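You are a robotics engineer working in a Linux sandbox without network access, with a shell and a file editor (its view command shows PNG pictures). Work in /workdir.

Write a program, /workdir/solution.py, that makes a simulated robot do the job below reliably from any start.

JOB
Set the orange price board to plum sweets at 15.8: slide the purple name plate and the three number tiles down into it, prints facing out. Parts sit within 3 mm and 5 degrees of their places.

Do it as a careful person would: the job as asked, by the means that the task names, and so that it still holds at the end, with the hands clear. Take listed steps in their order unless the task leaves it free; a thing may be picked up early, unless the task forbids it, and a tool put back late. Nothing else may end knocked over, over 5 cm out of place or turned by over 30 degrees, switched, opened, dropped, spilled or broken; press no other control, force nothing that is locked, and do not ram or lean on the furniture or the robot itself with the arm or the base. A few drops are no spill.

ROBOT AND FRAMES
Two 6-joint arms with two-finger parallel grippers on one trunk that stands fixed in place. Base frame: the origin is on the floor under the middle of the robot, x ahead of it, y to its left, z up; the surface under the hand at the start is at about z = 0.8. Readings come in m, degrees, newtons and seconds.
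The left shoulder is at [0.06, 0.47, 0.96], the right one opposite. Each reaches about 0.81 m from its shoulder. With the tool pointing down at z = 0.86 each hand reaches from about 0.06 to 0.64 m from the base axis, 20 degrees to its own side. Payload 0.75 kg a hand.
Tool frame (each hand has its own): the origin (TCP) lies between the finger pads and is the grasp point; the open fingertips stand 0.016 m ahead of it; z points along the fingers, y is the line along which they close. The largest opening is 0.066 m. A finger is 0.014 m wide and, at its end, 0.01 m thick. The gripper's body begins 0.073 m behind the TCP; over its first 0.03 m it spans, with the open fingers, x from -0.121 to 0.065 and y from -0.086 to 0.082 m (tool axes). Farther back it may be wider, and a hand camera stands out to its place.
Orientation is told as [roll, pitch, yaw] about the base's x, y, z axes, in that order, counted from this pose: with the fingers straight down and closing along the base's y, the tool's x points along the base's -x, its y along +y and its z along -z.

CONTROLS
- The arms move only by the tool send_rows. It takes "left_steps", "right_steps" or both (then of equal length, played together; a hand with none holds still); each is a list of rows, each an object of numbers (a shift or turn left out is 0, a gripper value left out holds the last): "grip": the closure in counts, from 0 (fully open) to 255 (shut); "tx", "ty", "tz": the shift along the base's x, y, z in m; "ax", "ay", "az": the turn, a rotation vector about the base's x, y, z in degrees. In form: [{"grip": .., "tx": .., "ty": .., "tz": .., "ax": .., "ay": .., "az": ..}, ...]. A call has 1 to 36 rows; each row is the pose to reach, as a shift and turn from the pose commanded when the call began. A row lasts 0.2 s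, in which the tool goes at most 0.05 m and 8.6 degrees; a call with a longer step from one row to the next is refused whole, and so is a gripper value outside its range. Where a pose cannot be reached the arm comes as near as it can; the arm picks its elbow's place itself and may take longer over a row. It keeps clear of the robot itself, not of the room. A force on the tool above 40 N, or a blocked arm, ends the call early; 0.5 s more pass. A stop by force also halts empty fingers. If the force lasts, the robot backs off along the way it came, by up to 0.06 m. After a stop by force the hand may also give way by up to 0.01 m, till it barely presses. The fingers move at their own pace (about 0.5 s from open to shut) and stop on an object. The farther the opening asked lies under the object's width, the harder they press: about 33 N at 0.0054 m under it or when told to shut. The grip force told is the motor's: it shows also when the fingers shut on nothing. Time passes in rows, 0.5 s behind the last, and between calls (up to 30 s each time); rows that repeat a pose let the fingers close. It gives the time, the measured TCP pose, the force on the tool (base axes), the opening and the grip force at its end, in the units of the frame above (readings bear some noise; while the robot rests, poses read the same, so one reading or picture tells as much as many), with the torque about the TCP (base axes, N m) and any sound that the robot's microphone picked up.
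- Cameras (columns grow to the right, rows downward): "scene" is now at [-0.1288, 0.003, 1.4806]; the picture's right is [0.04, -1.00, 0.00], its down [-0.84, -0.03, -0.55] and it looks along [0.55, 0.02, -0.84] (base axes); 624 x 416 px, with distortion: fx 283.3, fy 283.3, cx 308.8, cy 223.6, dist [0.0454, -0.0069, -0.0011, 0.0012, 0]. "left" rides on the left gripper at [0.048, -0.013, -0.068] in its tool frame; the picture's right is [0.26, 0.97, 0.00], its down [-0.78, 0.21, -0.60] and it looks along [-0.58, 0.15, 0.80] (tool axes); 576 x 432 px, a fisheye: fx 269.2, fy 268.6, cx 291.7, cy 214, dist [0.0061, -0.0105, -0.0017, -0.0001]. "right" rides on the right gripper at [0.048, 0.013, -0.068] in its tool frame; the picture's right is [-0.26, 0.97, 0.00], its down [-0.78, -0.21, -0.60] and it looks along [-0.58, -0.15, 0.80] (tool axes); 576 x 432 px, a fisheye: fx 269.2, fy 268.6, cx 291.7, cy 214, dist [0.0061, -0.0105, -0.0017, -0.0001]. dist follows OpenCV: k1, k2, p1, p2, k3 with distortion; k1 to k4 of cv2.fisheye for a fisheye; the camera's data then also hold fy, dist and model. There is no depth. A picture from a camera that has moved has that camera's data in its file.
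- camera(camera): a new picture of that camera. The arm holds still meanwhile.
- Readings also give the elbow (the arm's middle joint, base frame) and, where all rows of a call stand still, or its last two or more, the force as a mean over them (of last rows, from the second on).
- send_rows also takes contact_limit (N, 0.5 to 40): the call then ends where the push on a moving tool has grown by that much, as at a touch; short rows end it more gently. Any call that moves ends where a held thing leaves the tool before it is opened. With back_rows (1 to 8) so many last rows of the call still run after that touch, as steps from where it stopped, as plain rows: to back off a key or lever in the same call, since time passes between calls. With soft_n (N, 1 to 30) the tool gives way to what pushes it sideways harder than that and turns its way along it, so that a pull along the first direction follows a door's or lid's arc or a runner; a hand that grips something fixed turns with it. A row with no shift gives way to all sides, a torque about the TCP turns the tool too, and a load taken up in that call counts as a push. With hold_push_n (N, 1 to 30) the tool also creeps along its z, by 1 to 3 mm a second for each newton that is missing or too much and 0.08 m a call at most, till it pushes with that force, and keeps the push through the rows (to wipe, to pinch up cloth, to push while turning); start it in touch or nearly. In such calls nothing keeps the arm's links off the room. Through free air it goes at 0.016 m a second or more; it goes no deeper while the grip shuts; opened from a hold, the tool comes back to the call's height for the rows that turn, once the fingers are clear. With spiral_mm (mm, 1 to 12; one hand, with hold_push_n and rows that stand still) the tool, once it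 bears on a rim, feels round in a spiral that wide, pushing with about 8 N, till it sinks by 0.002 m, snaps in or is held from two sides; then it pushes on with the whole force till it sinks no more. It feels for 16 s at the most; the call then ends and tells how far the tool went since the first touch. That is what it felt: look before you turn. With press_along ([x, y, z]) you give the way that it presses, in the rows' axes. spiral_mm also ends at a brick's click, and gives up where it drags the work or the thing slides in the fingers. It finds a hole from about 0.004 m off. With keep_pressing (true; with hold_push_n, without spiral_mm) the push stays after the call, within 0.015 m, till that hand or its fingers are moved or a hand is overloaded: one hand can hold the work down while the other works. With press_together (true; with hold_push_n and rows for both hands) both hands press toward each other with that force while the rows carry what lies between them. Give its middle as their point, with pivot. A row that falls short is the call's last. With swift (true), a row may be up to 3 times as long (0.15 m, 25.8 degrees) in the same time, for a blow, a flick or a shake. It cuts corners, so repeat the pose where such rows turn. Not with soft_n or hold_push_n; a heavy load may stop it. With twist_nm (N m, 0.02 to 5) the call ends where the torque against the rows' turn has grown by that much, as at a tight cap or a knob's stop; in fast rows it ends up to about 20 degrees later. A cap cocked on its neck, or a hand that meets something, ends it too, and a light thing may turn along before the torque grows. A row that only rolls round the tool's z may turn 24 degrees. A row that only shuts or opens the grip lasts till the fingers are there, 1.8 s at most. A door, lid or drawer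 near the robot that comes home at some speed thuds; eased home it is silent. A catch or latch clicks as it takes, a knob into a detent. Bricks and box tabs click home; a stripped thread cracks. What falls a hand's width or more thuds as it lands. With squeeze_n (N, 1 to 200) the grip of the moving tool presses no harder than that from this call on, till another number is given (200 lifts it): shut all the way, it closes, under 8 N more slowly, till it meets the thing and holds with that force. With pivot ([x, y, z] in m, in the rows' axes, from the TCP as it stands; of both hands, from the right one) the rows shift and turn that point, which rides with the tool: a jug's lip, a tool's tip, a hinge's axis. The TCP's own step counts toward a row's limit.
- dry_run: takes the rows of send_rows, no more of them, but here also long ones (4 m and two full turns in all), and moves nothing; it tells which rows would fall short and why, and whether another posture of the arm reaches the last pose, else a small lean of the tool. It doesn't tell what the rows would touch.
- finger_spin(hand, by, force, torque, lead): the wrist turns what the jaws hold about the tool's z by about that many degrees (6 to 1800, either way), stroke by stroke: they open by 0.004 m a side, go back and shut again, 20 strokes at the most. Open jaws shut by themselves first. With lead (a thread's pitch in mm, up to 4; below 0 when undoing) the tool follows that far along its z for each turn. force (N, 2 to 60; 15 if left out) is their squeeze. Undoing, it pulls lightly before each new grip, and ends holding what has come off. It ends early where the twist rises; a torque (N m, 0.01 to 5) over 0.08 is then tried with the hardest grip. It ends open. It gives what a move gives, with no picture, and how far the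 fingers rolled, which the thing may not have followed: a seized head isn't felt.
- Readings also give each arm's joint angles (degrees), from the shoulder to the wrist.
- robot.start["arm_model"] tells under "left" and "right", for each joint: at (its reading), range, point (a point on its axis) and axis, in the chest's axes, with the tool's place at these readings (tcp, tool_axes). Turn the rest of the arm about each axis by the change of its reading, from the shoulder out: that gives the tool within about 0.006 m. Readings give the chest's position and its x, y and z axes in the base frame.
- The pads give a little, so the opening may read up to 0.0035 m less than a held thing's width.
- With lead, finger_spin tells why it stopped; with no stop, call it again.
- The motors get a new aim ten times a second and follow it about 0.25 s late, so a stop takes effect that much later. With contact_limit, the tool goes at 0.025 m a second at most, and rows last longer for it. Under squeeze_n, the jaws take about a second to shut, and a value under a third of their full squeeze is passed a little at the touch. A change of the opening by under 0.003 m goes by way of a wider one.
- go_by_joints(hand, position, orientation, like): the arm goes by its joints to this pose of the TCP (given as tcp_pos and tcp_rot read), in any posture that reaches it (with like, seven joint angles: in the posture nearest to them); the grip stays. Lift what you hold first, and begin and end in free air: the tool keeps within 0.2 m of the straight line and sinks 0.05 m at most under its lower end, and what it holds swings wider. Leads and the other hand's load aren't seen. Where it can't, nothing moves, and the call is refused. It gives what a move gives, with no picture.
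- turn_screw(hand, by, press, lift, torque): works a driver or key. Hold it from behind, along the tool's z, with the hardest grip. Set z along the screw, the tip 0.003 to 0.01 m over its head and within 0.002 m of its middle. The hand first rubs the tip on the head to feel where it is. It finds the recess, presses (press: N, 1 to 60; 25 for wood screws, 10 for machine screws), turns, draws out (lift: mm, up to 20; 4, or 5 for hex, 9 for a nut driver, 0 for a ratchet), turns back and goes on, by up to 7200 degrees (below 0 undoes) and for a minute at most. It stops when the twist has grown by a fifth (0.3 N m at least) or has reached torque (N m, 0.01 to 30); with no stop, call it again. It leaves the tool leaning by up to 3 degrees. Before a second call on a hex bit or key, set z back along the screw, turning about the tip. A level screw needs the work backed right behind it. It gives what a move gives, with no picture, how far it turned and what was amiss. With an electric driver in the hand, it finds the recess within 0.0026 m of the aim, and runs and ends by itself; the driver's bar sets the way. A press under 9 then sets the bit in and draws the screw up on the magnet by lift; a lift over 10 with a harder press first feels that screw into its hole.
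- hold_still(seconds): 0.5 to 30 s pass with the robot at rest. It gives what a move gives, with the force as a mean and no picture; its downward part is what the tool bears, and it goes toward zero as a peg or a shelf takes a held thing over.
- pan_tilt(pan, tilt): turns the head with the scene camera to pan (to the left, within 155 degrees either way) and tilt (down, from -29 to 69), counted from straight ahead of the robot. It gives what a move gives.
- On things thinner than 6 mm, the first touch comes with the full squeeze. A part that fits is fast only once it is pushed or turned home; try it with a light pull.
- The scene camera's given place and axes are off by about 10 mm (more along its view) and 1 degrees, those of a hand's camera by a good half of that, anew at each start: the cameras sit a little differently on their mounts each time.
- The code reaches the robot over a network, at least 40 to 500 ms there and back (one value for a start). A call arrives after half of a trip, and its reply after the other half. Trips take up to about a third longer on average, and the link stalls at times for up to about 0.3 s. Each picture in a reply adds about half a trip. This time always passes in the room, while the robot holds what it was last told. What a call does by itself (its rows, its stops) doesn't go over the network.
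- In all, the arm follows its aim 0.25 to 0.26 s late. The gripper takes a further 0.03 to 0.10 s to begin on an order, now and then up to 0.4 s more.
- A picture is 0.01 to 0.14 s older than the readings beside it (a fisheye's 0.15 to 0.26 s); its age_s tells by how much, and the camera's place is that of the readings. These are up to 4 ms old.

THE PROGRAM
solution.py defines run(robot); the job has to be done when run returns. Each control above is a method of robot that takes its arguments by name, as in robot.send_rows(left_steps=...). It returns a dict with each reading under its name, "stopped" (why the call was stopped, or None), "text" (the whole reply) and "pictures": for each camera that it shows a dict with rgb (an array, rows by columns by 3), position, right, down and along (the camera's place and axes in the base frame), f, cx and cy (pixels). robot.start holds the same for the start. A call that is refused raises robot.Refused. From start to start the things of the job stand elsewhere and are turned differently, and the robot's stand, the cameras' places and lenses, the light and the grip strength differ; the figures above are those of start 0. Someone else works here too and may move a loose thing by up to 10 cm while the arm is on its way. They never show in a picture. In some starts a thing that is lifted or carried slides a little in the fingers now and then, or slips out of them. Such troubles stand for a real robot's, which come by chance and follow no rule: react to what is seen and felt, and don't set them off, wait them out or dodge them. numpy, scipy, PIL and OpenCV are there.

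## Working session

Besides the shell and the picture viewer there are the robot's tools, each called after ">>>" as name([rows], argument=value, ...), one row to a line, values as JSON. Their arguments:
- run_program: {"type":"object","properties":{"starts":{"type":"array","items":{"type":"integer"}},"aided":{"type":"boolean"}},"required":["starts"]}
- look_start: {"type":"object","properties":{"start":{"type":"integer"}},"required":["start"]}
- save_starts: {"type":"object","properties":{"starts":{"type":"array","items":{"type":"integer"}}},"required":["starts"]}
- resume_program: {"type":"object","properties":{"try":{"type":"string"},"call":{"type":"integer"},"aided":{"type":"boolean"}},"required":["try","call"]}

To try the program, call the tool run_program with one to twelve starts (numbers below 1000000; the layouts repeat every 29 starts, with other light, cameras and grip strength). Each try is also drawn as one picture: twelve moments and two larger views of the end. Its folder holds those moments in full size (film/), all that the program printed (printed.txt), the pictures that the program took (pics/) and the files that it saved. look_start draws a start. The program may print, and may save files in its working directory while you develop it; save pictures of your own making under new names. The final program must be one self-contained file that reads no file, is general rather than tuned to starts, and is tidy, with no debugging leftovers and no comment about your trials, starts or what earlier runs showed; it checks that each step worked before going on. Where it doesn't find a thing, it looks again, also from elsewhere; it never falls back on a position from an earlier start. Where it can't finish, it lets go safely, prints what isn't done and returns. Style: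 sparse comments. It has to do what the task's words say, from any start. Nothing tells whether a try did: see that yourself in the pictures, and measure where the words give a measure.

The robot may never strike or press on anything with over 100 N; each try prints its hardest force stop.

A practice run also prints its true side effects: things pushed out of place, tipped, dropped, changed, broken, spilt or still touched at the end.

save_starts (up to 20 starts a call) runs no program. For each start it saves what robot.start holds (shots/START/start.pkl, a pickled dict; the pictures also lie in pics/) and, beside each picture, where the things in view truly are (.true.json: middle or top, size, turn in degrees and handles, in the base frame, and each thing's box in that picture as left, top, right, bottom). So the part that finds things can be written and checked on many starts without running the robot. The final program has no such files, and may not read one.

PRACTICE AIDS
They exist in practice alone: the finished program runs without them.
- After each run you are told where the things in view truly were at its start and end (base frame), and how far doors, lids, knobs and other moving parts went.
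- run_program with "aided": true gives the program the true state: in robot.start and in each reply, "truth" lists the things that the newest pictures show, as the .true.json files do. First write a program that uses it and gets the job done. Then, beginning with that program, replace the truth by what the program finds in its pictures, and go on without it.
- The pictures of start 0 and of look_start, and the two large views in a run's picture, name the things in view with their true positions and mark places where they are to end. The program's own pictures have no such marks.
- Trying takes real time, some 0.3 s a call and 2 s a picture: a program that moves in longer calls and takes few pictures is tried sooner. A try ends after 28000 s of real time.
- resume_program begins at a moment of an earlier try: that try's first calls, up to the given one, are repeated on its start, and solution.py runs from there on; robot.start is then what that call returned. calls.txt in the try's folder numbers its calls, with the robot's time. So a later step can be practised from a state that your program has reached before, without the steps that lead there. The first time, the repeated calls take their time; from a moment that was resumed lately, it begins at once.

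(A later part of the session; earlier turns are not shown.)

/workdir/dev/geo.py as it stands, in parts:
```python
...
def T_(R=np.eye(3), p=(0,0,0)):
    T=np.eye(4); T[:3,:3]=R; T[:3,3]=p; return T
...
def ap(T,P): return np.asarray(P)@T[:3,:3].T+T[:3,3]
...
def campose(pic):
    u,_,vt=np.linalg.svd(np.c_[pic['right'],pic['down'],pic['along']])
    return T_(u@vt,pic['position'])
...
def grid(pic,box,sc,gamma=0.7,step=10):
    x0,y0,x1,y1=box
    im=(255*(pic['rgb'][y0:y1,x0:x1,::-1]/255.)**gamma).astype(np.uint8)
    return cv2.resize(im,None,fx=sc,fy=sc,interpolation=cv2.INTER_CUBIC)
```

>>> run_program(starts=[0], aided=true)

```text
start 0: the program ran to its end; ended at 198 s after 161 calls; force stops 0; side effects: none; picture: runs/005_start0/film.png
truly, at the start (base frame, m): purple name plate middle [0.346, 0.123, 0.845], turned -91.0 degrees; number one tile middle [0.351, 0.196, 0.845], turned -91.0 degrees; number five tile middle [0.349, -0.008, 0.845], turned -91.0 degrees; number eight tile middle [0.352, 0.312, 0.845], turned -91.0 degrees; number two tile middle [0.35, 0.05, 0.845], turned -91.0 degrees; green name plate middle [0.348, 0.385, 0.845], turned -91.0 degrees; number three tile middle [0.352, 0.254, 0.845], turned -91.0 degrees; tile holder middle [0.349, 0.196, 0.808], turned -91.0 degrees; price board middle [0.445, 0.25, 0.833], turned -90.0 degrees; green tub lid middle [0.58, 0.08, 0.864], turned -90.0 degrees; green sweet middle [0.571, -0.036, 0.839], turned 54.0 degrees; green sweet middle [0.55, -0.087, 0.825], turned -1.0 degrees; green sweet middle [0.558, -0.109, 0.851], turned -124.0 degrees; green sweet middle [0.572, -0.054, 0.837], turned 171.0 degrees; green sweet middle [0.548, -0.145, 0.853], turned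 -168.0 degrees; green sweet middle [0.57, -0.059, 0.818], turned 98.0 degrees
truly, at the end (base frame, m): purple name plate middle [0.346, 0.123, 0.845], turned -91.0 degrees; number one tile middle [0.351, 0.196, 0.845], turned -91.0 degrees; number five tile middle [0.349, -0.008, 0.845], turned -91.0 degrees; number eight tile middle [0.352, 0.312, 0.845], turned -91.0 degrees; green name plate middle [0.348, 0.385, 0.845], turned -91.0 degrees; price board middle [0.445, 0.25, 0.833], turned -90.0 degrees; number three tile middle [0.352, 0.254, 0.845], turned -91.0 degrees; tile holder middle [0.349, 0.196, 0.808], turned -91.0 degrees; tongs middle [0.676, 0.339, 0.815], turned 0.0 degrees; sweet scoop middle [0.65, 0.215, 0.821], turned 2.0 degrees; top drawer middle [0.59, 0.298, 0.688], slid to 0.0 (shut 0.0, open 0.695); green tub lid middle [0.58, 0.08, 0.864], turned -90.0 degrees; tub with the green lid middle [0.58, 0.08, 0.833], turned -90.0 degrees; number two tile middle [0.35, 0.05, 0.845], turned -91.0 degrees; green sweet middle [0.547, -0.259, 0.842], turned -11.0 degrees; green sweet middle [0.55, -0.216, 0.857], turned -176.0 degrees
truly, parts that move: top drawer slides from 0 (shut) to 695 (open) mm: 0 at the start, 0 to 0 on the way, 0 at the end; spray bottle trigger turns from 0 (shut) to 20 (open) degrees: -0 at the start, -0 to -0 on the way, -0 at the end
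m [-4.3  0.7 -3.5] deg [-0.1  1.4  0.1] F [-6.6, 1.9, -1.3] w 0.0662 None [] t 139.3
left go [0.4651 0.2478 0.9434] err mm [-2.9  3.4 -2.6] deg [-0.6  1.5 -0.3] F [-6.0, 2.9, 0.1] w 0.0662 None [] t 141.2
left go [0.4489 0.3479 0.9754] err mm [ 0.7 -0.6 -5.2] deg [-0.9  2.   0.1] F [5.8, -0.9, -0.4] w 0.0662 None [] t 145.3
left go [0.4575 0.2376 0.9537] err mm [-2.9  2.9 -2.6] deg [-0.5  1.2 -0.1] F [-5.7, 2.5, -1.4] w 0.0662 None [] t 148.8
left go [0.4167 0.3365 0.9695] err mm [ 0.1 -1.1 -4.8] deg [-0.6  1.9  0.1] F [6.1, -1.5, 0.5] w 0.0662 None [] t 152.6
left go [0.4369 0.2001 0.956 ] err mm [-3.8  3.4 -2.5] deg [-0.4  1.5 -0.3] F [-5.0, 3.7, -0.8] w 0.0662 None [] t 154.7
left go [0.4424 0.2097 0.9416] err mm [-3.3  1.2 -0.8] deg [-0.2  1.  -0.2] F [-3.7, 1.7, 0.3] w 0.0662 None [] t 156.5
left go [0.426  0.3584 0.9526] err mm [-0.5 -0.9 -4. ] deg [-0.5  2.  -0.2] F [6.2, -1.7, -1.9] w 0.0662 None [] t 162.7
left go [0.4452 0.3609 0.958 ] err mm [-3.1  1.1 -1. ] deg [-0.9  1.2  0.2] F [-5.6, -0.4, -1.2] w 0.0662 None [] t 164.6
left go [0.4859 0.262  0.9683] err mm [-2.2  2.1 -3.5] deg [-0.7  1.6 -0.1] F [-7.1, 2.4, -0.5] w 0.0662 None [] t 167.9
left go [0.4432 0.3169 0.9664] err mm [-0.5 -1.6 -6.1] deg [-0.3  2.  -0.3] F [6.7, -1.6, 0.2] w 0.0662 None [] t 170.8
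left go [0.4842 0.3636 0.9386] err mm [-4.8 -1.4 -1.9] deg [-0.7  1.9  0.1] F [-5.9, 0.2, -0.2] w 0.0662 None [] t 172.4
left go [0.4219 0.3645 0.9736] err mm [-0.  -1.1 -4.3] deg [-0.5  1.9 -0.3] F [6.3, -2.2, -0.1] w 0.0662 None [] t 177.5
left go [0.4742 0.3547 0.9486] err mm [-4.1 -0.3 -2.2] deg [-0.5  1.4 -0.7] F [-6.7, 0.0, -1.3] w 0.0662 None [] t 179.8
left go [0.4132 0.3164 0.9626] err mm [ 0.1  0.5 -4.1] deg [-0.6  1.8 -0.4] F [6.1, -0.9, -0.6] w 0.0662 None [] t 181.9
left go [0.4706 0.2726 0.9752] err mm [-2.1  3.  -3.3] deg [-0.4  1.5 -0.3] F [-6.0, 2.5, 0.0] w 0.0662 None [] t 184.6
left go [0.4375 0.2561 0.9766] err mm [ 0.9  0.7 -7.2] deg [-0.4  2.1  0.4] F [7.6, -3.5, 0.2] w 0.0662 None [] t 186.9
left go [0.481  0.2152 0.943 ] err mm [-3.8  4.1 -4.4] deg [-0.1  1.5 -0. ] F [-5.8, 3.1, -0.1] w 0.0662 None [] t 190.5
left go [0.4748 0.2821 0.9495] err mm [-0.8 -0.8 -9.5] deg [-0.3  1.9  0.3] F [7.1, -3.1, -0.8] w 0.0662 None [] t 193.4
left go [0.4867 0.2439 0.9601] err mm [-3.1  2.7 -3.7] deg [-0.3  1.6  0.3] F [-6.0, 1.5, -0.7] w 0.0662 None [] t 195.5
left go [0.4425 0.352  0.9397] err mm [-0.4 -0.8 -5.8] deg [-0.8  2.2  0.1] F [6.3, -0.3, -0.9] w 0.0662 None [] t 197.8
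```

```bash
cd /workdir; cat > dev/kin.py <<'E'
import sys;sys.path.insert(0,'dev')
from geo import *
R0 = np.diag([-1.0, 1.0, -1.0])
def rpy(r, p, y):
    return Rot.from_euler('xyz', [r, p, y], degrees=True).as_matrix() @ R0
J6=[0,1,3,4,5,6]
class Kin:
    def __init__(s,start,side='left'):
        m=start['arm_model'][side];c=np.array(start['chest position'])
        s.at=np.radians(m['at'])[J6];s.pt=np.array(m['point'])[J6]+c;s.ax=np.array(m['axis'])[J6];s.ax/=np.linalg.norm(s.ax,axis=1)[:,None]
        u,_,vt=np.linalg.svd(np.array(m['tool_axes']).T)
        s.T0=T_(u@vt,np.array(m['tcp'])+c)
    def fk(s,q,jac=False):
        T=np.eye(4);A=[];P=[]
        for a,p,d in zip(s.ax,s.pt,q-s.at):
            A.append(T[:3,:3]@a);P.append(ap(T,p));R=Rot.from_rotvec(a*d).as_matrix();T=T@T_(R,p-R@p)
        T=T@s.T0
        if not jac: return T
        A=np.array(A);return T,np.vstack([np.cross(A,T[:3,3]-np.array(P)).T,A.T])
    def ik(s,T,q):
        q=q.copy()
        for _ in range(20):
            C,J=s.fk(q,True);e=np.r_[T[:3,3]-C[:3,3],Rot.from_matrix(T[:3,:3]@C[:3,:3].T).as_rotvec()]
            d=np.linalg.solve(J,e);q+=d*min(1,0.3/np.abs(d).max())
            if np.abs(d).max()<1e-7:break
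        return q
def tcp(r,side='left'): return T_(rpy(*r[side+'_tcp_rot']),r[side+'_tcp_pos'])
E
cat > /tmp/an.py <<'E'
import sys;sys.path.insert(0,'dev')
from kin import *
import pickle
np.set_printoptions(precision=2,suppress=True,linewidth=200,floatmode='fixed',sign=' ')
log=pickle.load(open('runs/005_start0/log.pkl','rb'))
st=log[0][2];K=Kin(st);C=tcp(st);qp=K.at
n=0
for name,k,r in log[1:]:
    if 'left_steps' in k:
        w=k['left_steps'][-1];C=T_(Rot.from_rotvec([w['ax'],w['ay'],w['az']],degrees=True).as_matrix()@C[:3,:3],C[:3,3]+[w['tx'],w['ty'],w['tz']])
    if 'left_tcp_pos' not in r: continue
    qr=np.radians(r['left_joint angles'])[J6];q=K.ik(tcp(r),qr);qc=K.ik(C,qr);_,J=K.fk(q,True)
    tau=J.T@np.r_[r['left_ft_force'],r['left_ft_torque']]
    n+=1
    if n<4: print(np.degrees(q),np.degrees(q-qr))
    print(name[:4],'dq',np.degrees(q-qp),'lag',np.degrees(qc-q),'tau',tau)
    qp=q
E
python3 /tmp/an.py
```

```text
[18.93 -7.72 91.88  0.05 96.92 18.79] [-0.07  0.08 -0.02 -0.05  0.02 -0.01]
send dq [-0.03  0.04 -0.03  0.08 -0.02  0.02] lag [ 0.02 -0.01 -0.00 -0.10  0.05 -0.10] tau [ 0.23  0.03 -0.15  0.15 -0.02  0.04]
[ 18.43  11.38  90.27  20.59  74.16 -76.26] [ 0.03 -0.02 -0.03 -0.01 -0.04  0.04]
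send dq [ -0.50  19.10  -1.61  20.54 -22.76 -95.05] lag [ 0.24 -0.08 -0.66 -0.88 -0.74  0.16] tau [ 0.69  0.08  1.77 -0.04  1.31  0.05]
[ 18.39  13.88  95.71  21.79  66.03 -79.69] [-0.01 -0.02  0.01 -0.01  0.03  0.01]
send dq [-0.04  2.50  5.44  1.19 -8.13 -3.43] lag [ 0.28 -0.08  0.24 -0.91 -0.90  0.31] tau [ 0.43 -0.85 -0.51  0.28  0.13  0.05]
send dq [-0.18  0.67 -0.16  0.11  0.23 -0.19] lag [ 0.28 -0.07 -0.58 -1.06 -0.78  0.45] tau [ 0.98  0.17  1.68  0.09  1.09  0.04]
send dq [-0.14  0.71 -0.93 -0.01  0.31  0.04] lag [ 0.25 -0.11 -0.65 -1.08 -0.74  0.37] tau [ 0.59  0.27  1.99 -0.03  1.23  0.08]
send dq [-0.10  0.68 -1.08 -0.06  0.40  0.06] lag [ 0.18 -0.11 -0.58 -1.06 -0.77  0.27] tau [ 0.67  0.22  1.87  0.01  1.19  0.08]
send dq [-0.08  0.08 -0.12 -0.00  0.06 -0.06] lag [ 0.30 -0.36 -0.21 -1.05 -0.93  0.34] tau [ 0.54  0.04  0.52  0.18  0.37  0.06]
send dq [-0.02  0.02  0.00  0.01 -0.02 -0.03] lag [ 0.40 -0.73  0.29 -1.04 -1.09  0.38] tau [-0.39 -0.61 -1.49  0.18 -0.70  0.05]
send dq [ 0.00 -0.02  0.72 -0.04 -0.33  0.07] lag [ 0.53 -1.22  0.33 -0.97 -1.04  0.35] tau [-0.44  0.42 -1.47  0.14 -1.13  0.06]
send dq [ 0.03 -0.26  0.65 -0.01 -0.20 -0.00] lag [ 0.63 -1.46  0.42 -0.93 -1.11  0.39] tau [-0.39  0.04 -2.16  0.20 -1.44  0.00]
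send dq [-0.03 -0.44  0.72  0.04 -0.28 -0.05] lag [ 0.79 -1.53  0.44 -0.95 -1.09  0.47] tau [-1.36 -0.22 -2.33 -0.12 -1.52  0.04]
send dq [ 0.17 -0.61  0.70 -0.00 -0.17 -0.06] lag [ 0.76 -1.42  0.47 -0.91 -1.18  0.57] tau [-0.48  0.43 -1.69  0.11 -1.32  0.02]
send dq [ 0.16 -0.47  0.63  0.02 -0.17 -0.01] lag [ 0.73 -1.46  0.57 -0.91 -1.26  0.62] tau [-0.25  0.32 -1.88  0.18 -1.38 -0.03]
send dq [-0.02 -0.56  0.83  0.04 -0.27 -0.03] lag [ 0.89 -1.39  0.46 -0.92 -1.24  0.69] tau [-0.79  0.04 -1.77 -0.10 -1.22 -0.03]
send dq [ 0.20 -0.54  0.70  0.01 -0.25 -0.06] lag [ 0.83 -1.35  0.48 -0.90 -1.24  0.80] tau [-0.68  0.42 -1.71 -0.07 -1.31 -0.05]
send dq [ 0.09 -0.05 -0.11 -0.05  0.02  0.16] lag [ 0.56 -0.63 -0.37 -0.89 -0.93  0.58] tau [ 0.21  0.97  1.80 -0.31  0.73 -0.02]
send dq [-0.02  0.23 -0.87  0.04  0.28 -0.11] lag [ 0.40 -0.20 -0.46 -0.97 -0.87  0.63] tau [ 0.89  0.33  1.70 -0.03  1.00 -0.04]
send dq [ 0.03  0.68 -1.13 -0.07  0.44  0.12] lag [ 0.19 -0.21 -0.30 -0.94 -0.97  0.46] tau [ 0.83  0.22  1.62  0.06  1.00  0.03]
send dq [-0.62  0.07 -0.06 -0.01  0.01 -0.30] lag [ 0.28 -0.50  0.08 -0.88 -0.89  0.20] tau [-0.00 -0.41 -0.02  0.01  0.14  0.09]
send dq [-0.56 -0.03  0.07  0.03  0.16 -0.55] lag [ 0.30 -0.68  0.33 -0.85 -0.97  0.20] tau [ 0.42  0.04 -0.47  0.29 -0.38  0.06]
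send dq [-0.51  0.02  0.20  0.07  0.11 -0.67] lag [ 0.28 -0.91  0.44 -0.88 -0.99  0.32] tau [-0.36  0.09 -1.38  0.10 -1.07  0.05]
send dq [-0.02 -0.04  0.07  0.01 -0.03 -0.03] lag [ 0.43 -0.82  0.28 -0.90 -0.98  0.49] tau [-0.05 -0.12 -1.02  0.15 -0.69  0.05]
send dq [-0.01  0.04 -0.06  0.01  0.12 -0.01] lag [ 0.71 -0.76  0.19 -0.93 -1.14  0.77] tau [ 0.19 -0.02 -0.44  0.11 -0.31 -0.01]
send dq [ 0.32 -0.03  0.07 -0.00 -0.11  0.19] lag [ 0.79 -0.56 -0.11 -0.97 -1.10  1.00] tau [-0.45  0.01  0.30 -0.31  0.26 -0.08]
send dq [ 0.31 -0.04  0.06  0.01 -0.06  0.38] lag [ 0.87 -0.36 -0.41 -1.02 -1.10  1.03] tau [ 0.19  0.55  1.77 -0.32  1.03 -0.08]
send dq [ 0.45  0.04 -0.30 -0.08 -0.01  0.54] lag [ 0.82 -0.23 -0.35 -0.98 -1.15  0.90] tau [ 0.39  0.70  2.08 -0.30  1.18 -0.11]
send dq [ 0.45  0.13 -0.31  0.06 -0.01  0.45] lag [ 0.76 -0.19 -0.29 -1.09 -1.20  0.86] tau [ 0.56  0.35  2.32 -0.20  1.56 -0.07]
send dq [ 0.36  0.07 -0.13 -0.02 -0.08  0.36] lag [ 0.79 -0.09 -0.42 -1.10 -1.18  0.91] tau [ 0.03  0.43  2.23 -0.36  1.42 -0.04]
send dq [ 0.40  0.21 -0.26 -0.13 -0.08  0.45] lag [ 0.78 -0.12 -0.43 -1.02 -1.15  0.87] tau [ 0.19  0.36  1.94 -0.26  1.29 -0.05]
send dq [ 0.40  0.06 -0.17 -0.04 -0.04  0.43] lag [ 0.77  0.00 -0.53 -1.03 -1.16  0.86] tau [ 0.39  0.22  1.82 -0.18  1.24 -0.06]
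send dq [-0.01  0.04 -0.08 -0.01  0.04  0.00] lag [ 0.26 -0.29 -0.08 -0.96 -1.14  0.31] tau [ 0.46  0.10  1.02  0.09  0.75  0.07]
send dq [-0.41 -0.01  0.03 -0.02 -0.07 -0.38] lag [ 0.15 -0.51  0.23 -0.88 -0.99  0.13] tau [-0.07 -0.70 -1.14  0.24 -0.43  0.06]
send dq [-0.63  0.08  0.13  0.08  0.12 -0.69] lag [ 0.25 -0.82  0.44 -0.91 -1.04  0.27] tau [-0.03  0.17 -1.00  0.18 -0.84  0.04]
send dq [-0.05  0.01 -0.05 -0.02  0.53  0.07] lag [ 0.29 -1.08  0.04 -1.01 -0.91  0.47] tau [-0.12  0.35 -0.35  0.05 -0.46  0.03]
send dq [-0.03 -0.08  0.11 -0.00  0.49 -0.04] lag [ 0.33 -1.24 -0.53 -1.11 -0.76  0.78] tau [-0.08  1.16  0.36 -0.11 -0.35  0.01]
send dq [ 0.01  0.04 -0.73 -0.17  0.88  0.22] lag [ 0.31 -1.52 -0.26 -1.05 -0.99  0.82] tau [ 0.23  1.33  0.97 -0.12  0.01 -0.06]
send dq [ 0.01 -0.06 -0.02 -0.03 -0.03  0.04] lag [ 0.31 -1.40 -0.13 -0.99 -1.12  0.71] tau [ 0.09  0.99  0.10  0.00 -0.34 -0.06]
send dq [-0.02 -0.06  0.02  0.04 -0.27 -0.03] lag [ 0.33 -1.23  0.09 -0.98 -1.18  0.61] tau [-0.29  0.51 -0.54 -0.05 -0.57 -0.01]
send dq [-0.02 -0.04 -0.02 -0.00 -0.46  0.00] lag [ 0.35 -1.01  0.45 -0.90 -1.21  0.40] tau [ 0.01  0.12 -0.90  0.13 -0.62 -0.02]
send dq [ 0.02 -0.02  0.21 -0.03 -0.47 -0.03] lag [ 0.33 -0.81  0.58 -0.78 -1.23  0.23] tau [-0.16 -0.61 -1.72  0.24 -0.83  0.06]
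send dq [-0.06  0.06  0.36  0.18 -0.39 -0.27] lag [ 0.38 -0.68  0.55 -0.87 -1.32  0.30] tau [-0.14 -0.72 -1.14  0.18 -0.42  0.07]
send dq [ 0.01 -0.07  0.40  0.01 -0.51 -0.11] lag [ 0.37 -0.42  0.48 -0.80 -1.30  0.20] tau [-0.04 -0.21 -0.89  0.12 -0.46  0.04]
send dq [ 0.00  0.02  0.42  0.15 -0.59 -0.31] lag [ 0.37 -0.24  0.38 -0.86 -1.20  0.30] tau [ 0.11 -0.90 -0.77  0.20 -0.05  0.05]
send dq [ 0.05  0.02  0.29  0.02 -0.47 -0.16] lag [ 0.32 -0.06  0.41 -0.79 -1.21  0.25] tau [ 0.39 -0.99 -0.68  0.26  0.07  0.03]
send dq [-0.03  0.24  0.16  0.09 -0.26 -0.20] lag [ 0.35 -0.09  0.56 -0.78 -1.43  0.25] tau [-0.07 -1.07 -1.09  0.19 -0.18  0.04]
send dq [-0.05  0.04  0.15  0.11  0.20 -0.06] lag [ 0.40 -0.41 -0.01 -1.01 -0.99  0.59] tau [ 0.19  0.16  0.57 -0.01  0.26 -0.00]
send dq [-0.01  0.01 -0.16 -0.04  0.65  0.06] lag [ 0.41 -0.69 -0.27 -1.09 -0.99  0.81] tau [ 0.18  0.84  1.47 -0.20  0.61 -0.02]
send dq [ 0.02 -0.00 -0.38 -0.12  0.66  0.20] lag [ 0.40 -0.95 -0.33 -1.09 -1.01  0.88] tau [ 0.15  0.70  1.08 -0.20  0.35 -0.08]
send dq [ 0.00 -0.05 -0.19 -1.04  0.15  0.91] lag [ 0.83 -0.79 -0.54 -1.21 -0.83  0.95] tau [-0.30  1.36  1.57 -0.43  0.37 -0.05]
send dq [ 0.44  0.01 -0.63 -1.08  0.58  0.89] lag [ 0.82 -0.67 -0.31 -1.27 -1.07  1.03] tau [ 0.52  0.85  1.61 -0.13  0.71 -0.08]
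send dq [ 0.49  0.00 -0.47 -1.29  0.36  1.06] lag [ 0.76 -0.54 -0.25 -1.12 -1.07  0.92] tau [ 0.02  0.69  1.42 -0.29  0.68 -0.09]
send dq [ 0.06 -0.00 -0.05  0.17 -0.13  0.09] lag [ 0.49 -0.60  0.01 -0.73 -1.12  0.36] tau [ 0.29  0.20  0.49  0.07  0.32  0.06]
send dq [-0.04  0.08  0.02  0.83 -0.38 -0.61] lag [ 0.31 -0.74  0.20 -0.98 -0.91  0.48] tau [ 0.23  0.02 -0.53  0.18 -0.40  0.04]
send dq [-0.38 -0.08  0.06  0.80  0.20 -0.69] lag [ 0.26 -0.79  0.55 -0.64 -1.45  0.20] tau [ 0.43 -0.64 -1.07  0.37 -0.40  0.06]
send dq [-0.37 -0.02  0.61  1.28 -0.64 -1.09] lag [ 0.20 -0.89  0.34 -0.76 -1.13  0.31] tau [-0.44 -0.31 -1.73  0.08 -1.07  0.02]
send dq [-0.33 -0.00  0.26  0.92 -0.27 -0.79] lag [ 0.09 -0.99  0.48 -0.51 -1.17  0.11] tau [-0.20 -0.31 -1.61  0.21 -0.94  0.05]
send dq [-0.63  0.01  0.37  1.41 -0.22 -1.05] lag [ 0.29 -1.10  0.51 -0.75 -1.24  0.15] tau [-0.54  0.20 -1.20 -0.01 -0.95  0.03]
send dq [-0.27 -0.08  0.58  0.97 -0.43 -0.96] lag [ 0.13 -1.10  0.32 -0.54 -1.07  0.09] tau [-0.45 -0.22 -1.71  0.18 -1.05  0.06]
send dq [-0.00  0.01  0.07 -0.62  0.15  0.15] lag [ 0.56 -1.03 -0.14 -1.10 -0.96  0.96] tau [ 0.18  0.74  0.84 -0.11  0.18 -0.04]
send dq [ 0.12 -0.01 -0.15 -0.97  0.42  0.88] lag [ 0.88 -0.92 -0.39 -1.31 -1.09  1.09] tau [-0.02  1.32  1.30 -0.29  0.24 -0.05]
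send dq [ 0.31  0.05 -0.57 -1.08  0.41  0.95] lag [ 1.00 -0.86 -0.22 -1.39 -1.20  1.13] tau [-0.01  0.95  1.52 -0.38  0.51 -0.09]
send dq [ 0.09  0.00 -0.35 -0.11  0.56  0.35] lag [ 0.76 -0.32 -0.67 -1.11 -0.56  1.01] tau [-0.03  0.63  1.87 -0.37  0.92 -0.04]
send dq [-0.00  0.26 -0.78 -0.04  1.29  0.20] lag [ 0.62 -0.01 -0.69 -0.91 -0.66  1.03] tau [ 0.28  0.57  2.11 -0.36  1.17 -0.08]
send dq [ 0.03  0.76 -1.07  0.06  1.37  0.12] lag [ 0.46 -0.22 -0.43 -0.80 -0.83  1.15] tau [ 0.56  0.65  2.23 -0.35  1.22 -0.08]
send dq [-0.04  0.01 -0.04  0.02 -0.40  0.05] lag [ 0.57 -0.50  0.02 -0.91 -1.04  0.98] tau [ 0.14 -0.29 -0.32  0.11 -0.02 -0.08]
send dq [ 0.01 -0.05  0.07 -0.02 -0.15  0.10] lag [ 0.63 -0.74  0.35 -0.98 -1.48  0.77] tau [-0.10 -0.21 -0.43  0.05 -0.16 -0.06]
send dq [ 0.02 -0.02  0.60 -0.17 -1.39  0.07] lag [ 0.76 -1.27  0.55 -0.97 -1.29  0.47] tau [-0.54  0.20 -1.67  0.17 -1.22  0.07]
send dq [ 0.13 -0.30  0.86 -0.28 -1.28 -0.04] lag [ 0.77 -1.52  0.49 -0.84 -1.22  0.29] tau [-0.54  0.47 -1.80  0.10 -1.43 -0.01]
send dq [ 0.02 -0.49  0.51 -0.03 -0.69 -0.35] lag [ 0.89 -1.58  0.79 -0.97 -1.73  0.42] tau [-1.18 -0.23 -2.61  0.05 -1.71  0.10]
send dq [ 0.07 -0.67  1.06  0.08 -1.47 -0.47] lag [ 0.97 -1.46  0.53 -1.20 -1.48  0.68] tau [-0.17  0.11 -2.03  0.24 -1.34  0.00]
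send dq [ 0.54 -0.52  0.73 -0.51 -1.34 -0.08] lag [ 0.58 -1.48  0.60 -0.85 -1.36  0.56] tau [-0.58  0.16 -1.93  0.16 -1.35  0.04]
send dq [ 0.00 -0.03  0.03  0.32  0.49  0.05] lag [ 0.42 -0.91 -0.23 -1.01 -0.63  0.72] tau [-0.01  0.43 -0.33  0.04 -0.47  0.04]
send dq [ 0.00  0.01 -0.51 -0.04  1.34 -0.00] lag [ 0.27 -0.38 -0.52 -0.81 -0.76  0.93] tau [ 0.39  0.62  1.73 -0.20  0.86 -0.06]
send dq [-0.02  0.42 -1.11 -0.03  1.65  0.51] lag [ 0.14 -0.25 -0.20 -0.62 -1.19  0.63] tau [ 0.65  0.35  1.99 -0.18  1.20 -0.08]
send dq [-0.04  0.04 -0.09  0.37 -0.39  0.57] lag [ 0.23 -0.49  0.18 -1.05 -1.24  1.05] tau [-0.03 -0.12 -0.19 -0.12 -0.02 -0.09]
send dq [-0.08  0.06 -0.04  0.05 -0.45  0.83] lag [ 0.37 -0.75  0.50 -1.17 -1.22  1.22] tau [-0.23 -0.35 -1.12  0.07 -0.56 -0.09]
send dq [ 0.04 -0.03  0.45 -0.05 -0.57  0.94] lag [ 0.40 -0.92  0.34 -1.19 -1.09  1.28] tau [-0.11 -0.32 -1.83  0.28 -1.05 -0.08]
send dq [-0.07 -0.03  0.20  0.05 -0.08 -0.05] lag [ 0.44 -0.79 -0.01 -1.21 -0.79  0.83] tau [-0.31  0.26 -0.48 -0.06 -0.51 -0.01]
send dq [ 0.08  0.03 -0.09 -0.18  0.30  0.08] lag [ 0.33 -0.72 -0.06 -0.99 -0.88  0.24] tau [ 0.09  0.55  0.35  0.04  0.01  0.07]
send dq [-0.05 -0.01 -0.00  0.04  0.31 -0.81] lag [ 0.32 -0.51 -0.35 -0.96 -0.75  0.05] tau [ 0.49  0.67  1.17  0.05  0.50  0.08]
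send dq [ 0.03  0.02 -0.22 -0.11  0.58 -1.17] lag [ 0.23 -0.33 -0.42 -0.79 -0.89  0.24] tau [ 0.50  0.29  1.70 -0.03  0.97  0.06]
send dq [-0.04  0.03 -0.23 -0.04  0.32 -0.80] lag [ 0.22 -0.16 -0.48 -0.70 -0.76  0.05] tau [ 0.51  0.59  2.03 -0.07  1.08  0.09]
send dq [-0.21  0.20 -0.26  0.48  0.51 -1.31] lag [ 0.38 -0.16 -0.52 -1.13 -0.83  0.39] tau [ 0.16  0.44  1.53 -0.20  0.82  0.07]
send dq [ 0.00  0.21 -0.39  0.02  0.64 -0.69] lag [ 0.33 -0.17 -0.43 -1.10 -1.04  0.11] tau [ 0.65  0.27  2.06 -0.04  1.29  0.07]
send dq [-0.03  0.05 -0.13 -0.07 -0.28 -0.07] lag [ 0.40 -0.43 -0.00 -1.08 -1.19  1.15] tau [-0.19 -0.13  0.02 -0.09  0.14 -0.03]
send dq [ 0.02  0.02 -0.00 -0.01 -0.31  1.05] lag [ 0.43 -0.65  0.30 -1.11 -1.32  1.07] tau [-0.04 -0.12 -0.59  0.02 -0.29 -0.11]
send dq [ 0.01  0.00  0.12  0.00 -0.40  0.99] lag [ 0.47 -0.85  0.47 -1.17 -1.36  1.06] tau [-0.25 -0.79 -1.70  0.20 -0.76 -0.05]
hold dq [-0.03 -0.05  0.13  0.01 -0.07 -0.06] lag [ 0.50 -0.80  0.34 -1.18 -1.29  1.12] tau [-0.05 -0.31 -1.16  0.15 -0.60 -0.06]
send dq [ 5.69  3.58 -3.92 -1.62 -3.17  6.53] lag [ 0.53 -0.05 -0.57 -1.11 -1.26  1.30] tau [ 0.30  0.17  1.84 -0.22  1.31 -0.08]
hold dq [ 0.02  0.16 -0.30 -0.06  0.03  0.09] lag [ 0.52 -0.21 -0.27 -1.05 -1.30  1.21] tau [ 0.15  0.27  1.74 -0.20  1.13 -0.03]
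send dq [-13.52  -5.68   6.34   5.61   4.10 -15.41] lag [ 0.27 -1.49  0.63 -0.74 -1.27  0.20] tau [-0.15 -0.12 -2.26  0.42 -1.54  0.07]
send dq [ 16.89  10.90 -19.10  -4.72   1.08  19.25] lag [ 0.47 -0.06 -0.75 -0.82 -0.37  0.55] tau [ 0.37  0.84  2.48 -0.37  1.50 -0.06]
send dq [ -3.86 -10.17  20.47  -4.38  -6.59  -2.90] lag [ 0.32 -1.33  0.30 -1.34 -1.03  0.62] tau [-0.79  0.11 -2.22  0.02 -1.51  0.06]
send dq [-3.20  0.63 -8.02  6.15  6.22 -3.54] lag [ 0.15 -0.14 -0.51 -0.58 -0.70 -0.03] tau [ 0.65  0.47  2.20 -0.19  1.34  0.05]
send dq [ 0.47  4.63 -1.16 -3.18 -0.53  1.20] lag [ 0.77 -0.29 -0.23 -1.13 -1.12  1.14] tau [ 0.23  0.15  1.93 -0.19  1.40 -0.05]
hold dq [ 0.04 -0.00 -0.04 -0.04 -0.07  0.06] lag [ 0.73 -0.29 -0.19 -1.10 -1.05  1.07] tau [ 0.41  0.09  1.65 -0.12  1.21 -0.09]
send dq [-10.66 -11.20   9.73  -3.22   0.22  -6.12] lag [ 0.54 -1.49  0.88 -1.23 -1.32  0.44] tau [-0.47  0.16 -1.58  0.09 -1.25  0.09]
send dq [11.00 10.48 -9.97  6.22  1.44 11.51] lag [ 0.62 -0.09 -0.54 -0.97 -0.67  0.84] tau [ 0.39  0.57  2.02 -0.37  1.14 -0.11]
send dq [-12.69 -13.22  16.57   3.10  -0.61 -18.83] lag [ 0.25 -1.41  0.67 -0.70 -1.16 -0.13] tau [-0.41 -0.23 -2.02  0.30 -1.33  0.08]
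send dq [ 20.52  10.42 -13.68  -8.62  -5.27  18.25] lag [ 0.68  0.01 -0.57 -1.30 -0.93  1.18] tau [ 0.02  0.46  2.04 -0.26  1.29 -0.04]
send dq [-3.27  2.34 -0.12  5.47  1.03 -3.54] lag [ 0.23  0.04 -0.31 -0.60 -0.71  0.39] tau [ 0.21 -0.08  1.05 -0.09  0.73  0.08]
hold dq [-0.01  0.03 -0.02  0.12  0.00 -0.16] lag [ 0.24  0.02 -0.29 -0.72 -0.72  0.54] tau [ 1.11 -0.37  0.77  0.26  0.76  0.05]
send dq [-22.25 -10.19  14.62   6.46   3.89 -21.91] lag [ 0.15 -1.42  0.91 -0.32 -1.57 -0.24] tau [-0.18  0.59 -1.42  0.26 -1.32  0.07]
send dq [  2.69   5.81 -11.76  -9.27  10.06   4.14] lag [ 0.58 -0.19 -0.23 -0.94 -0.89  0.37] tau [ 0.80  0.42  1.80 -0.02  1.02 -0.06]
send dq [ 13.72   8.54 -15.57  -5.04  -1.61  16.68] lag [ 0.64 -0.47 -0.09 -1.18 -0.91  0.77] tau [ 0.48  0.11  1.95 -0.01  1.42 -0.06]
send dq [ -6.57 -10.47  17.21   4.51  -5.56  -3.73] lag [ 0.14 -1.54  0.81 -0.69 -1.31  0.27] tau [-0.43  0.01 -1.91  0.13 -1.29  0.04]
send dq [ -6.06   5.81  -4.26  -2.60  -0.65 -11.80] lag [ 0.14 -0.42  0.11 -0.81 -1.55 -0.07] tau [ 0.45  0.26  1.81  0.05  1.19  0.11]
hold dq [-0.02  0.00 -0.02 -0.00 -0.08 -0.01] lag [ 0.16 -0.42  0.13 -0.81 -1.47 -0.06] tau [ 0.40  0.34  1.88  0.01  1.20  0.08]
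send dq [ -2.22 -13.14  13.25   6.77  -0.80  -7.48] lag [ 0.15 -1.44  0.86 -0.47 -1.42  0.06] tau [ 0.02  0.03 -1.88  0.39 -1.34  0.07]
send dq [ -0.11  13.73 -14.09   1.00   6.20   1.92] lag [ 0.18 -0.41 -0.06 -0.50 -1.19  0.58] tau [ 0.80  0.50  2.10 -0.27  1.18 -0.08]
send dq [  9.02 -12.85  14.42  -4.05  -9.93  12.04] lag [ 0.61 -1.32  0.76 -0.96 -1.45  0.88] tau [-0.59  0.21 -1.65  0.03 -1.22 -0.03]
send dq [  1.65  13.31 -20.47   3.20  10.17   6.82] lag [ 0.63 -0.53 -0.01 -0.71 -1.17  0.68] tau [ 0.15 -0.17  1.55 -0.34  1.18 -0.05]
send dq [ 5.84 -4.22  5.51 -5.17 -3.45 -0.08] lag [ 0.64 -1.50  0.57 -1.11 -0.99  0.22] tau [-0.29  0.07 -2.22  0.28 -1.57  0.02]
hold dq [ 0.03 -0.02  0.05 -0.10  0.02 -0.04] lag [ 0.61 -1.48  0.52 -1.01 -1.01  0.26] tau [-0.56  0.26 -1.62  0.08 -1.26  0.03]
send dq [ 1.93 10.19 -9.10  1.87 -2.94  2.97] lag [ 0.56 -0.09 -0.79 -0.71 -0.66  0.57] tau [ 0.26  0.25  1.87 -0.32  1.37 -0.08]
send dq [-7.39 -2.75  4.12  0.39  3.99 -4.48] lag [ 0.21 -1.48  0.24 -0.77 -0.52 -0.04] tau [-0.18  0.17 -1.94  0.37 -1.58  0.10]
send dq [ 0.84  1.12 -2.86  8.06 -1.07 -0.37] lag [ 0.49 -0.28 -0.45 -0.65 -0.81  0.00] tau [ 0.66  0.30  1.75 -0.22  1.15  0.01]
send dq [ -9.25 -10.34  18.00  -7.39  -4.11 -16.90] lag [ 0.40 -1.64  0.88 -0.95 -1.52  0.18] tau [-0.70  0.30 -1.57  0.11 -1.18  0.10]
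```

```bash
cd /workdir; python3 - <<'E'
import sys;sys.path.insert(0,'dev')
from kin import *
import pickle
log=pickle.load(open('runs/004_start0/log.pkl','rb'))
P=[r['pictures']['left'] for t,r in log]
l2=pickle.load(open('runs/005_start0/log.pkl','rb'))
Q=[r['pictures']['left'] for n,k,r in l2 if n=='camera']
a=grid(Q[0],(0,0,576,432),2,0.5);b=grid(P[20],(150,130,438,346),4,0.4)
cv2.imwrite('/tmp/m0.png',np.vstack([a,b])[:1500])
for s in range(0,29,3):
    st=pickle.load(open(f'shots/{s}/start.pkl','rb'));p=st['pictures']['left']
    M=inv(tcp(st))@campose(p)
    print(s,p['f'],p['fy'],p['cx'],p['cy'],p['dist'],(M[:3,3]*1e3).round(1),M[:3,2].round(3),M[:3,0].round(3),st['left_grip_width'])
E
```

```text
0 269.2 268.6 291.7 214.0 [ 0.0061 -0.0105 -0.0017 -0.0001] [ 47.1 -12.8 -67.6] [-0.578  0.152  0.802] [0.257 0.966 0.001] 0.0662
3 269.2 268.6 291.7 214.0 [ 0.0061 -0.0105 -0.0017 -0.0001] [ 47.7 -12.8 -67.9] [-0.578  0.153  0.802] [ 0.255  0.967 -0.001] 0.0658
6 269.2 268.6 291.7 214.0 [ 0.0061 -0.0105 -0.0017 -0.0001] [ 47.5 -12.5 -67.6] [-0.575  0.154  0.803] [ 0.256  0.967 -0.002] 0.066
9 269.2 268.6 291.7 214.0 [ 0.0061 -0.0105 -0.0017 -0.0001] [ 47.6 -12.9 -67.5] [-0.579  0.154  0.801] [ 0.257  0.966 -0.   ] 0.0661
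12 269.2 268.6 291.7 214.0 [ 0.0061 -0.0105 -0.0017 -0.0001] [ 47.5 -12.4 -67.7] [-0.578  0.153  0.802] [ 0.255  0.967 -0.001] 0.0661
15 269.2 268.6 291.7 214.0 [ 0.0061 -0.0105 -0.0017 -0.0001] [ 47.2 -12.4 -67.8] [-0.577  0.152  0.802] [0.255 0.967 0.   ] 0.0663
18 269.2 268.6 291.7 214.0 [ 0.0061 -0.0105 -0.0017 -0.0001] [ 47.7 -12.4 -67.6] [-0.577  0.153  0.803] [ 0.256  0.967 -0.   ] 0.0661
21 269.2 268.6 291.7 214.0 [ 0.0061 -0.0105 -0.0017 -0.0001] [ 47.4 -12.7 -67.6] [-0.575  0.153  0.804] [0.258 0.966 0.001] 0.066
24 269.2 268.6 291.7 214.0 [ 0.0061 -0.0105 -0.0017 -0.0001] [ 47.7 -12.6 -67.9] [-0.577  0.153  0.802] [ 0.255  0.967 -0.001] 0.0661
27 269.2 268.6 291.7 214.0 [ 0.0061 -0.0105 -0.0017 -0.0001] [ 47.7 -12.5 -67.5] [-0.578  0.153  0.802] [ 0.254  0.967 -0.002] 0.0662
```

View /tmp/m0.png

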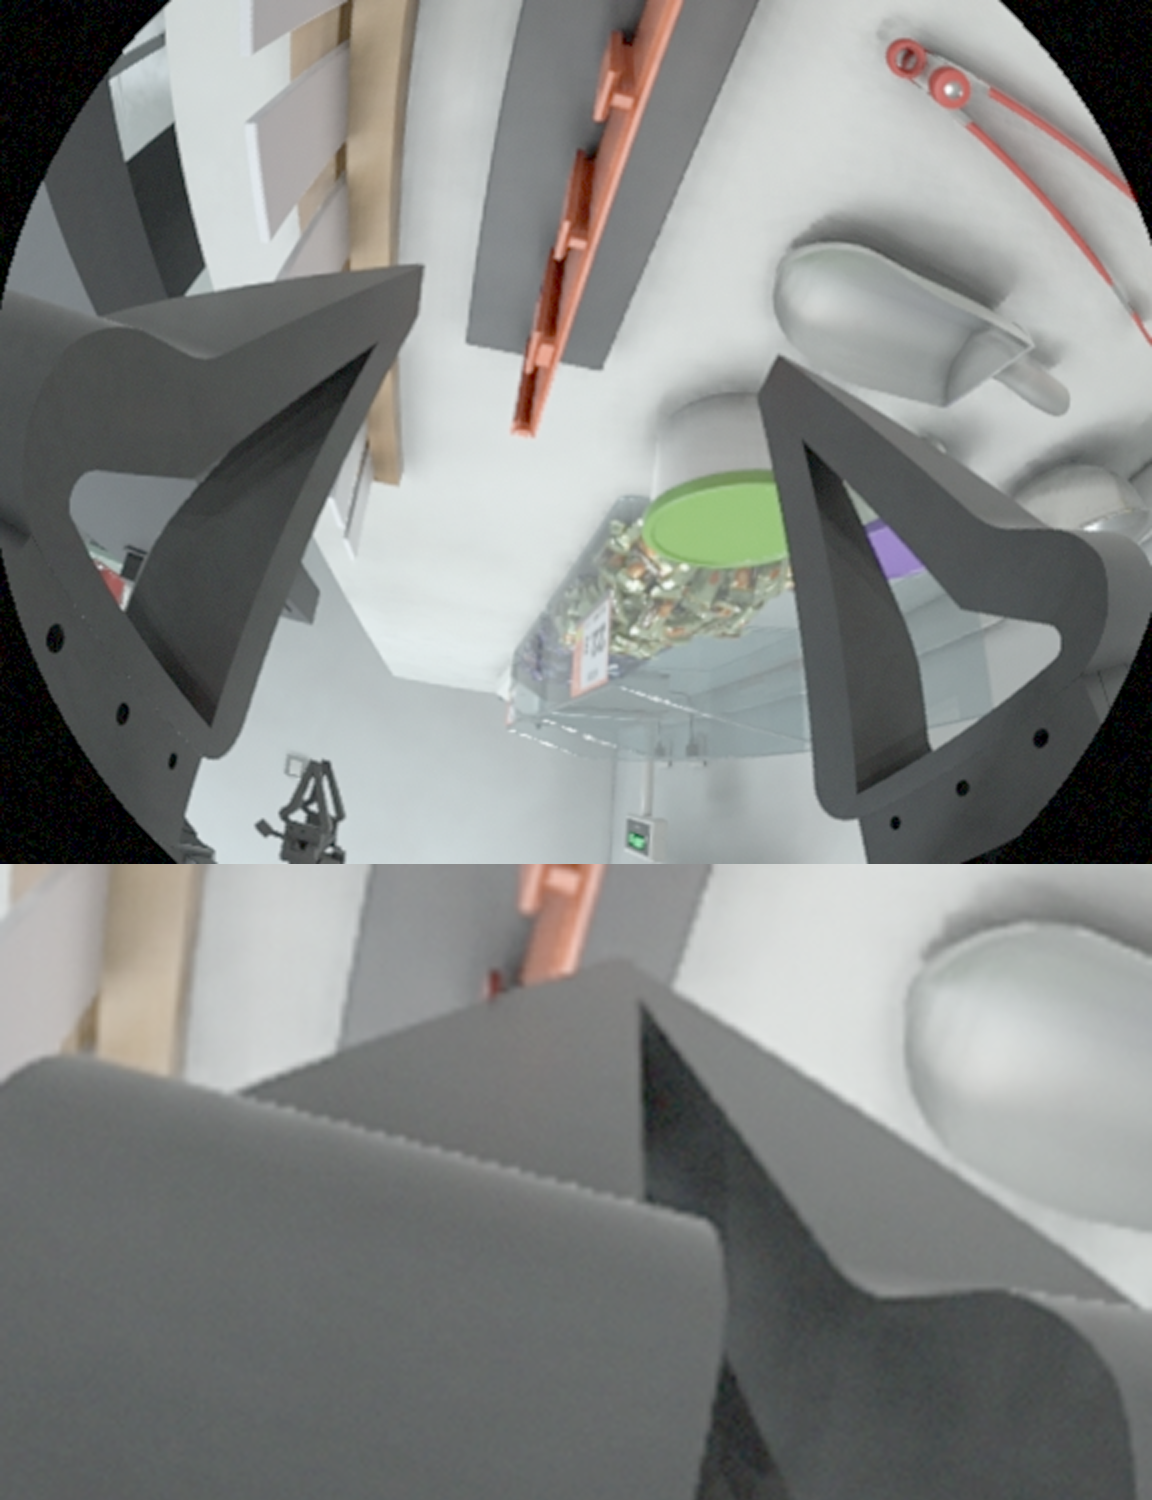

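```bash
cd /workdir; python3 - <<'E'
import sys;sys.path.insert(0,'dev')
from kin import *
import pickle
acc=np.zeros((432*2,576*2,3),np.uint8);ims=[]
for s in range(29):
    st=pickle.load(open(f'shots/{s}/start.pkl','rb'));p=st['pictures']['left']
    g=cv2.resize(cv2.cvtColor(p['rgb'],cv2.COLOR_RGB2GRAY),None,fx=2,fy=2)
    m=(g<75).astype(np.uint8);cs,_=cv2.findContours(m,cv2.RETR_LIST,cv2.CHAIN_APPROX_NONE)
    cv2.drawContours(acc,[c for c in cs if len(c)>400],-1,tuple(int(v) for v in np.random.randint(80,255,3)),1)
    ims.append(p['rgb'])
cv2.imwrite('/tmp/m0.png',acc)
print({(p['f'],p['cx']) for p in [pickle.load(open(f'shots/{s}/start.pkl','rb'))['pictures']['left'] for s in range(29)]})
print({(p['f'],p['cx']) for p in [pickle.load(open(f'shots/{s}/start.pkl','rb'))['pictures']['scene'] for s in range(29)]})
E
```

```text
{(269.2, 291.7)}
{(343.3, 308.8), (268.5, 308.8), (301.7, 308.8), (273.2, 308.8), (284.2, 308.8), (248.7, 308.8), (339.0, 308.8), (307.9, 308.8), (330.4, 308.8), (274.9, 308.8), (255.5, 308.8), (297.0, 308.8), (266.2, 308.8), (277.4, 308.8), (285.5, 308.8), (257.0, 308.8), (312.2, 308.8), (257.1, 308.8), (283.3, 308.8), (287.5, 308.8), (284.8, 308.8), (252.3, 308.8), (342.7, 308.8), (325.0, 308.8), (286.9, 308.8), (265.2, 308.8), (271.6, 308.8), (306.6, 308.8), (267.5, 308.8)}
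```

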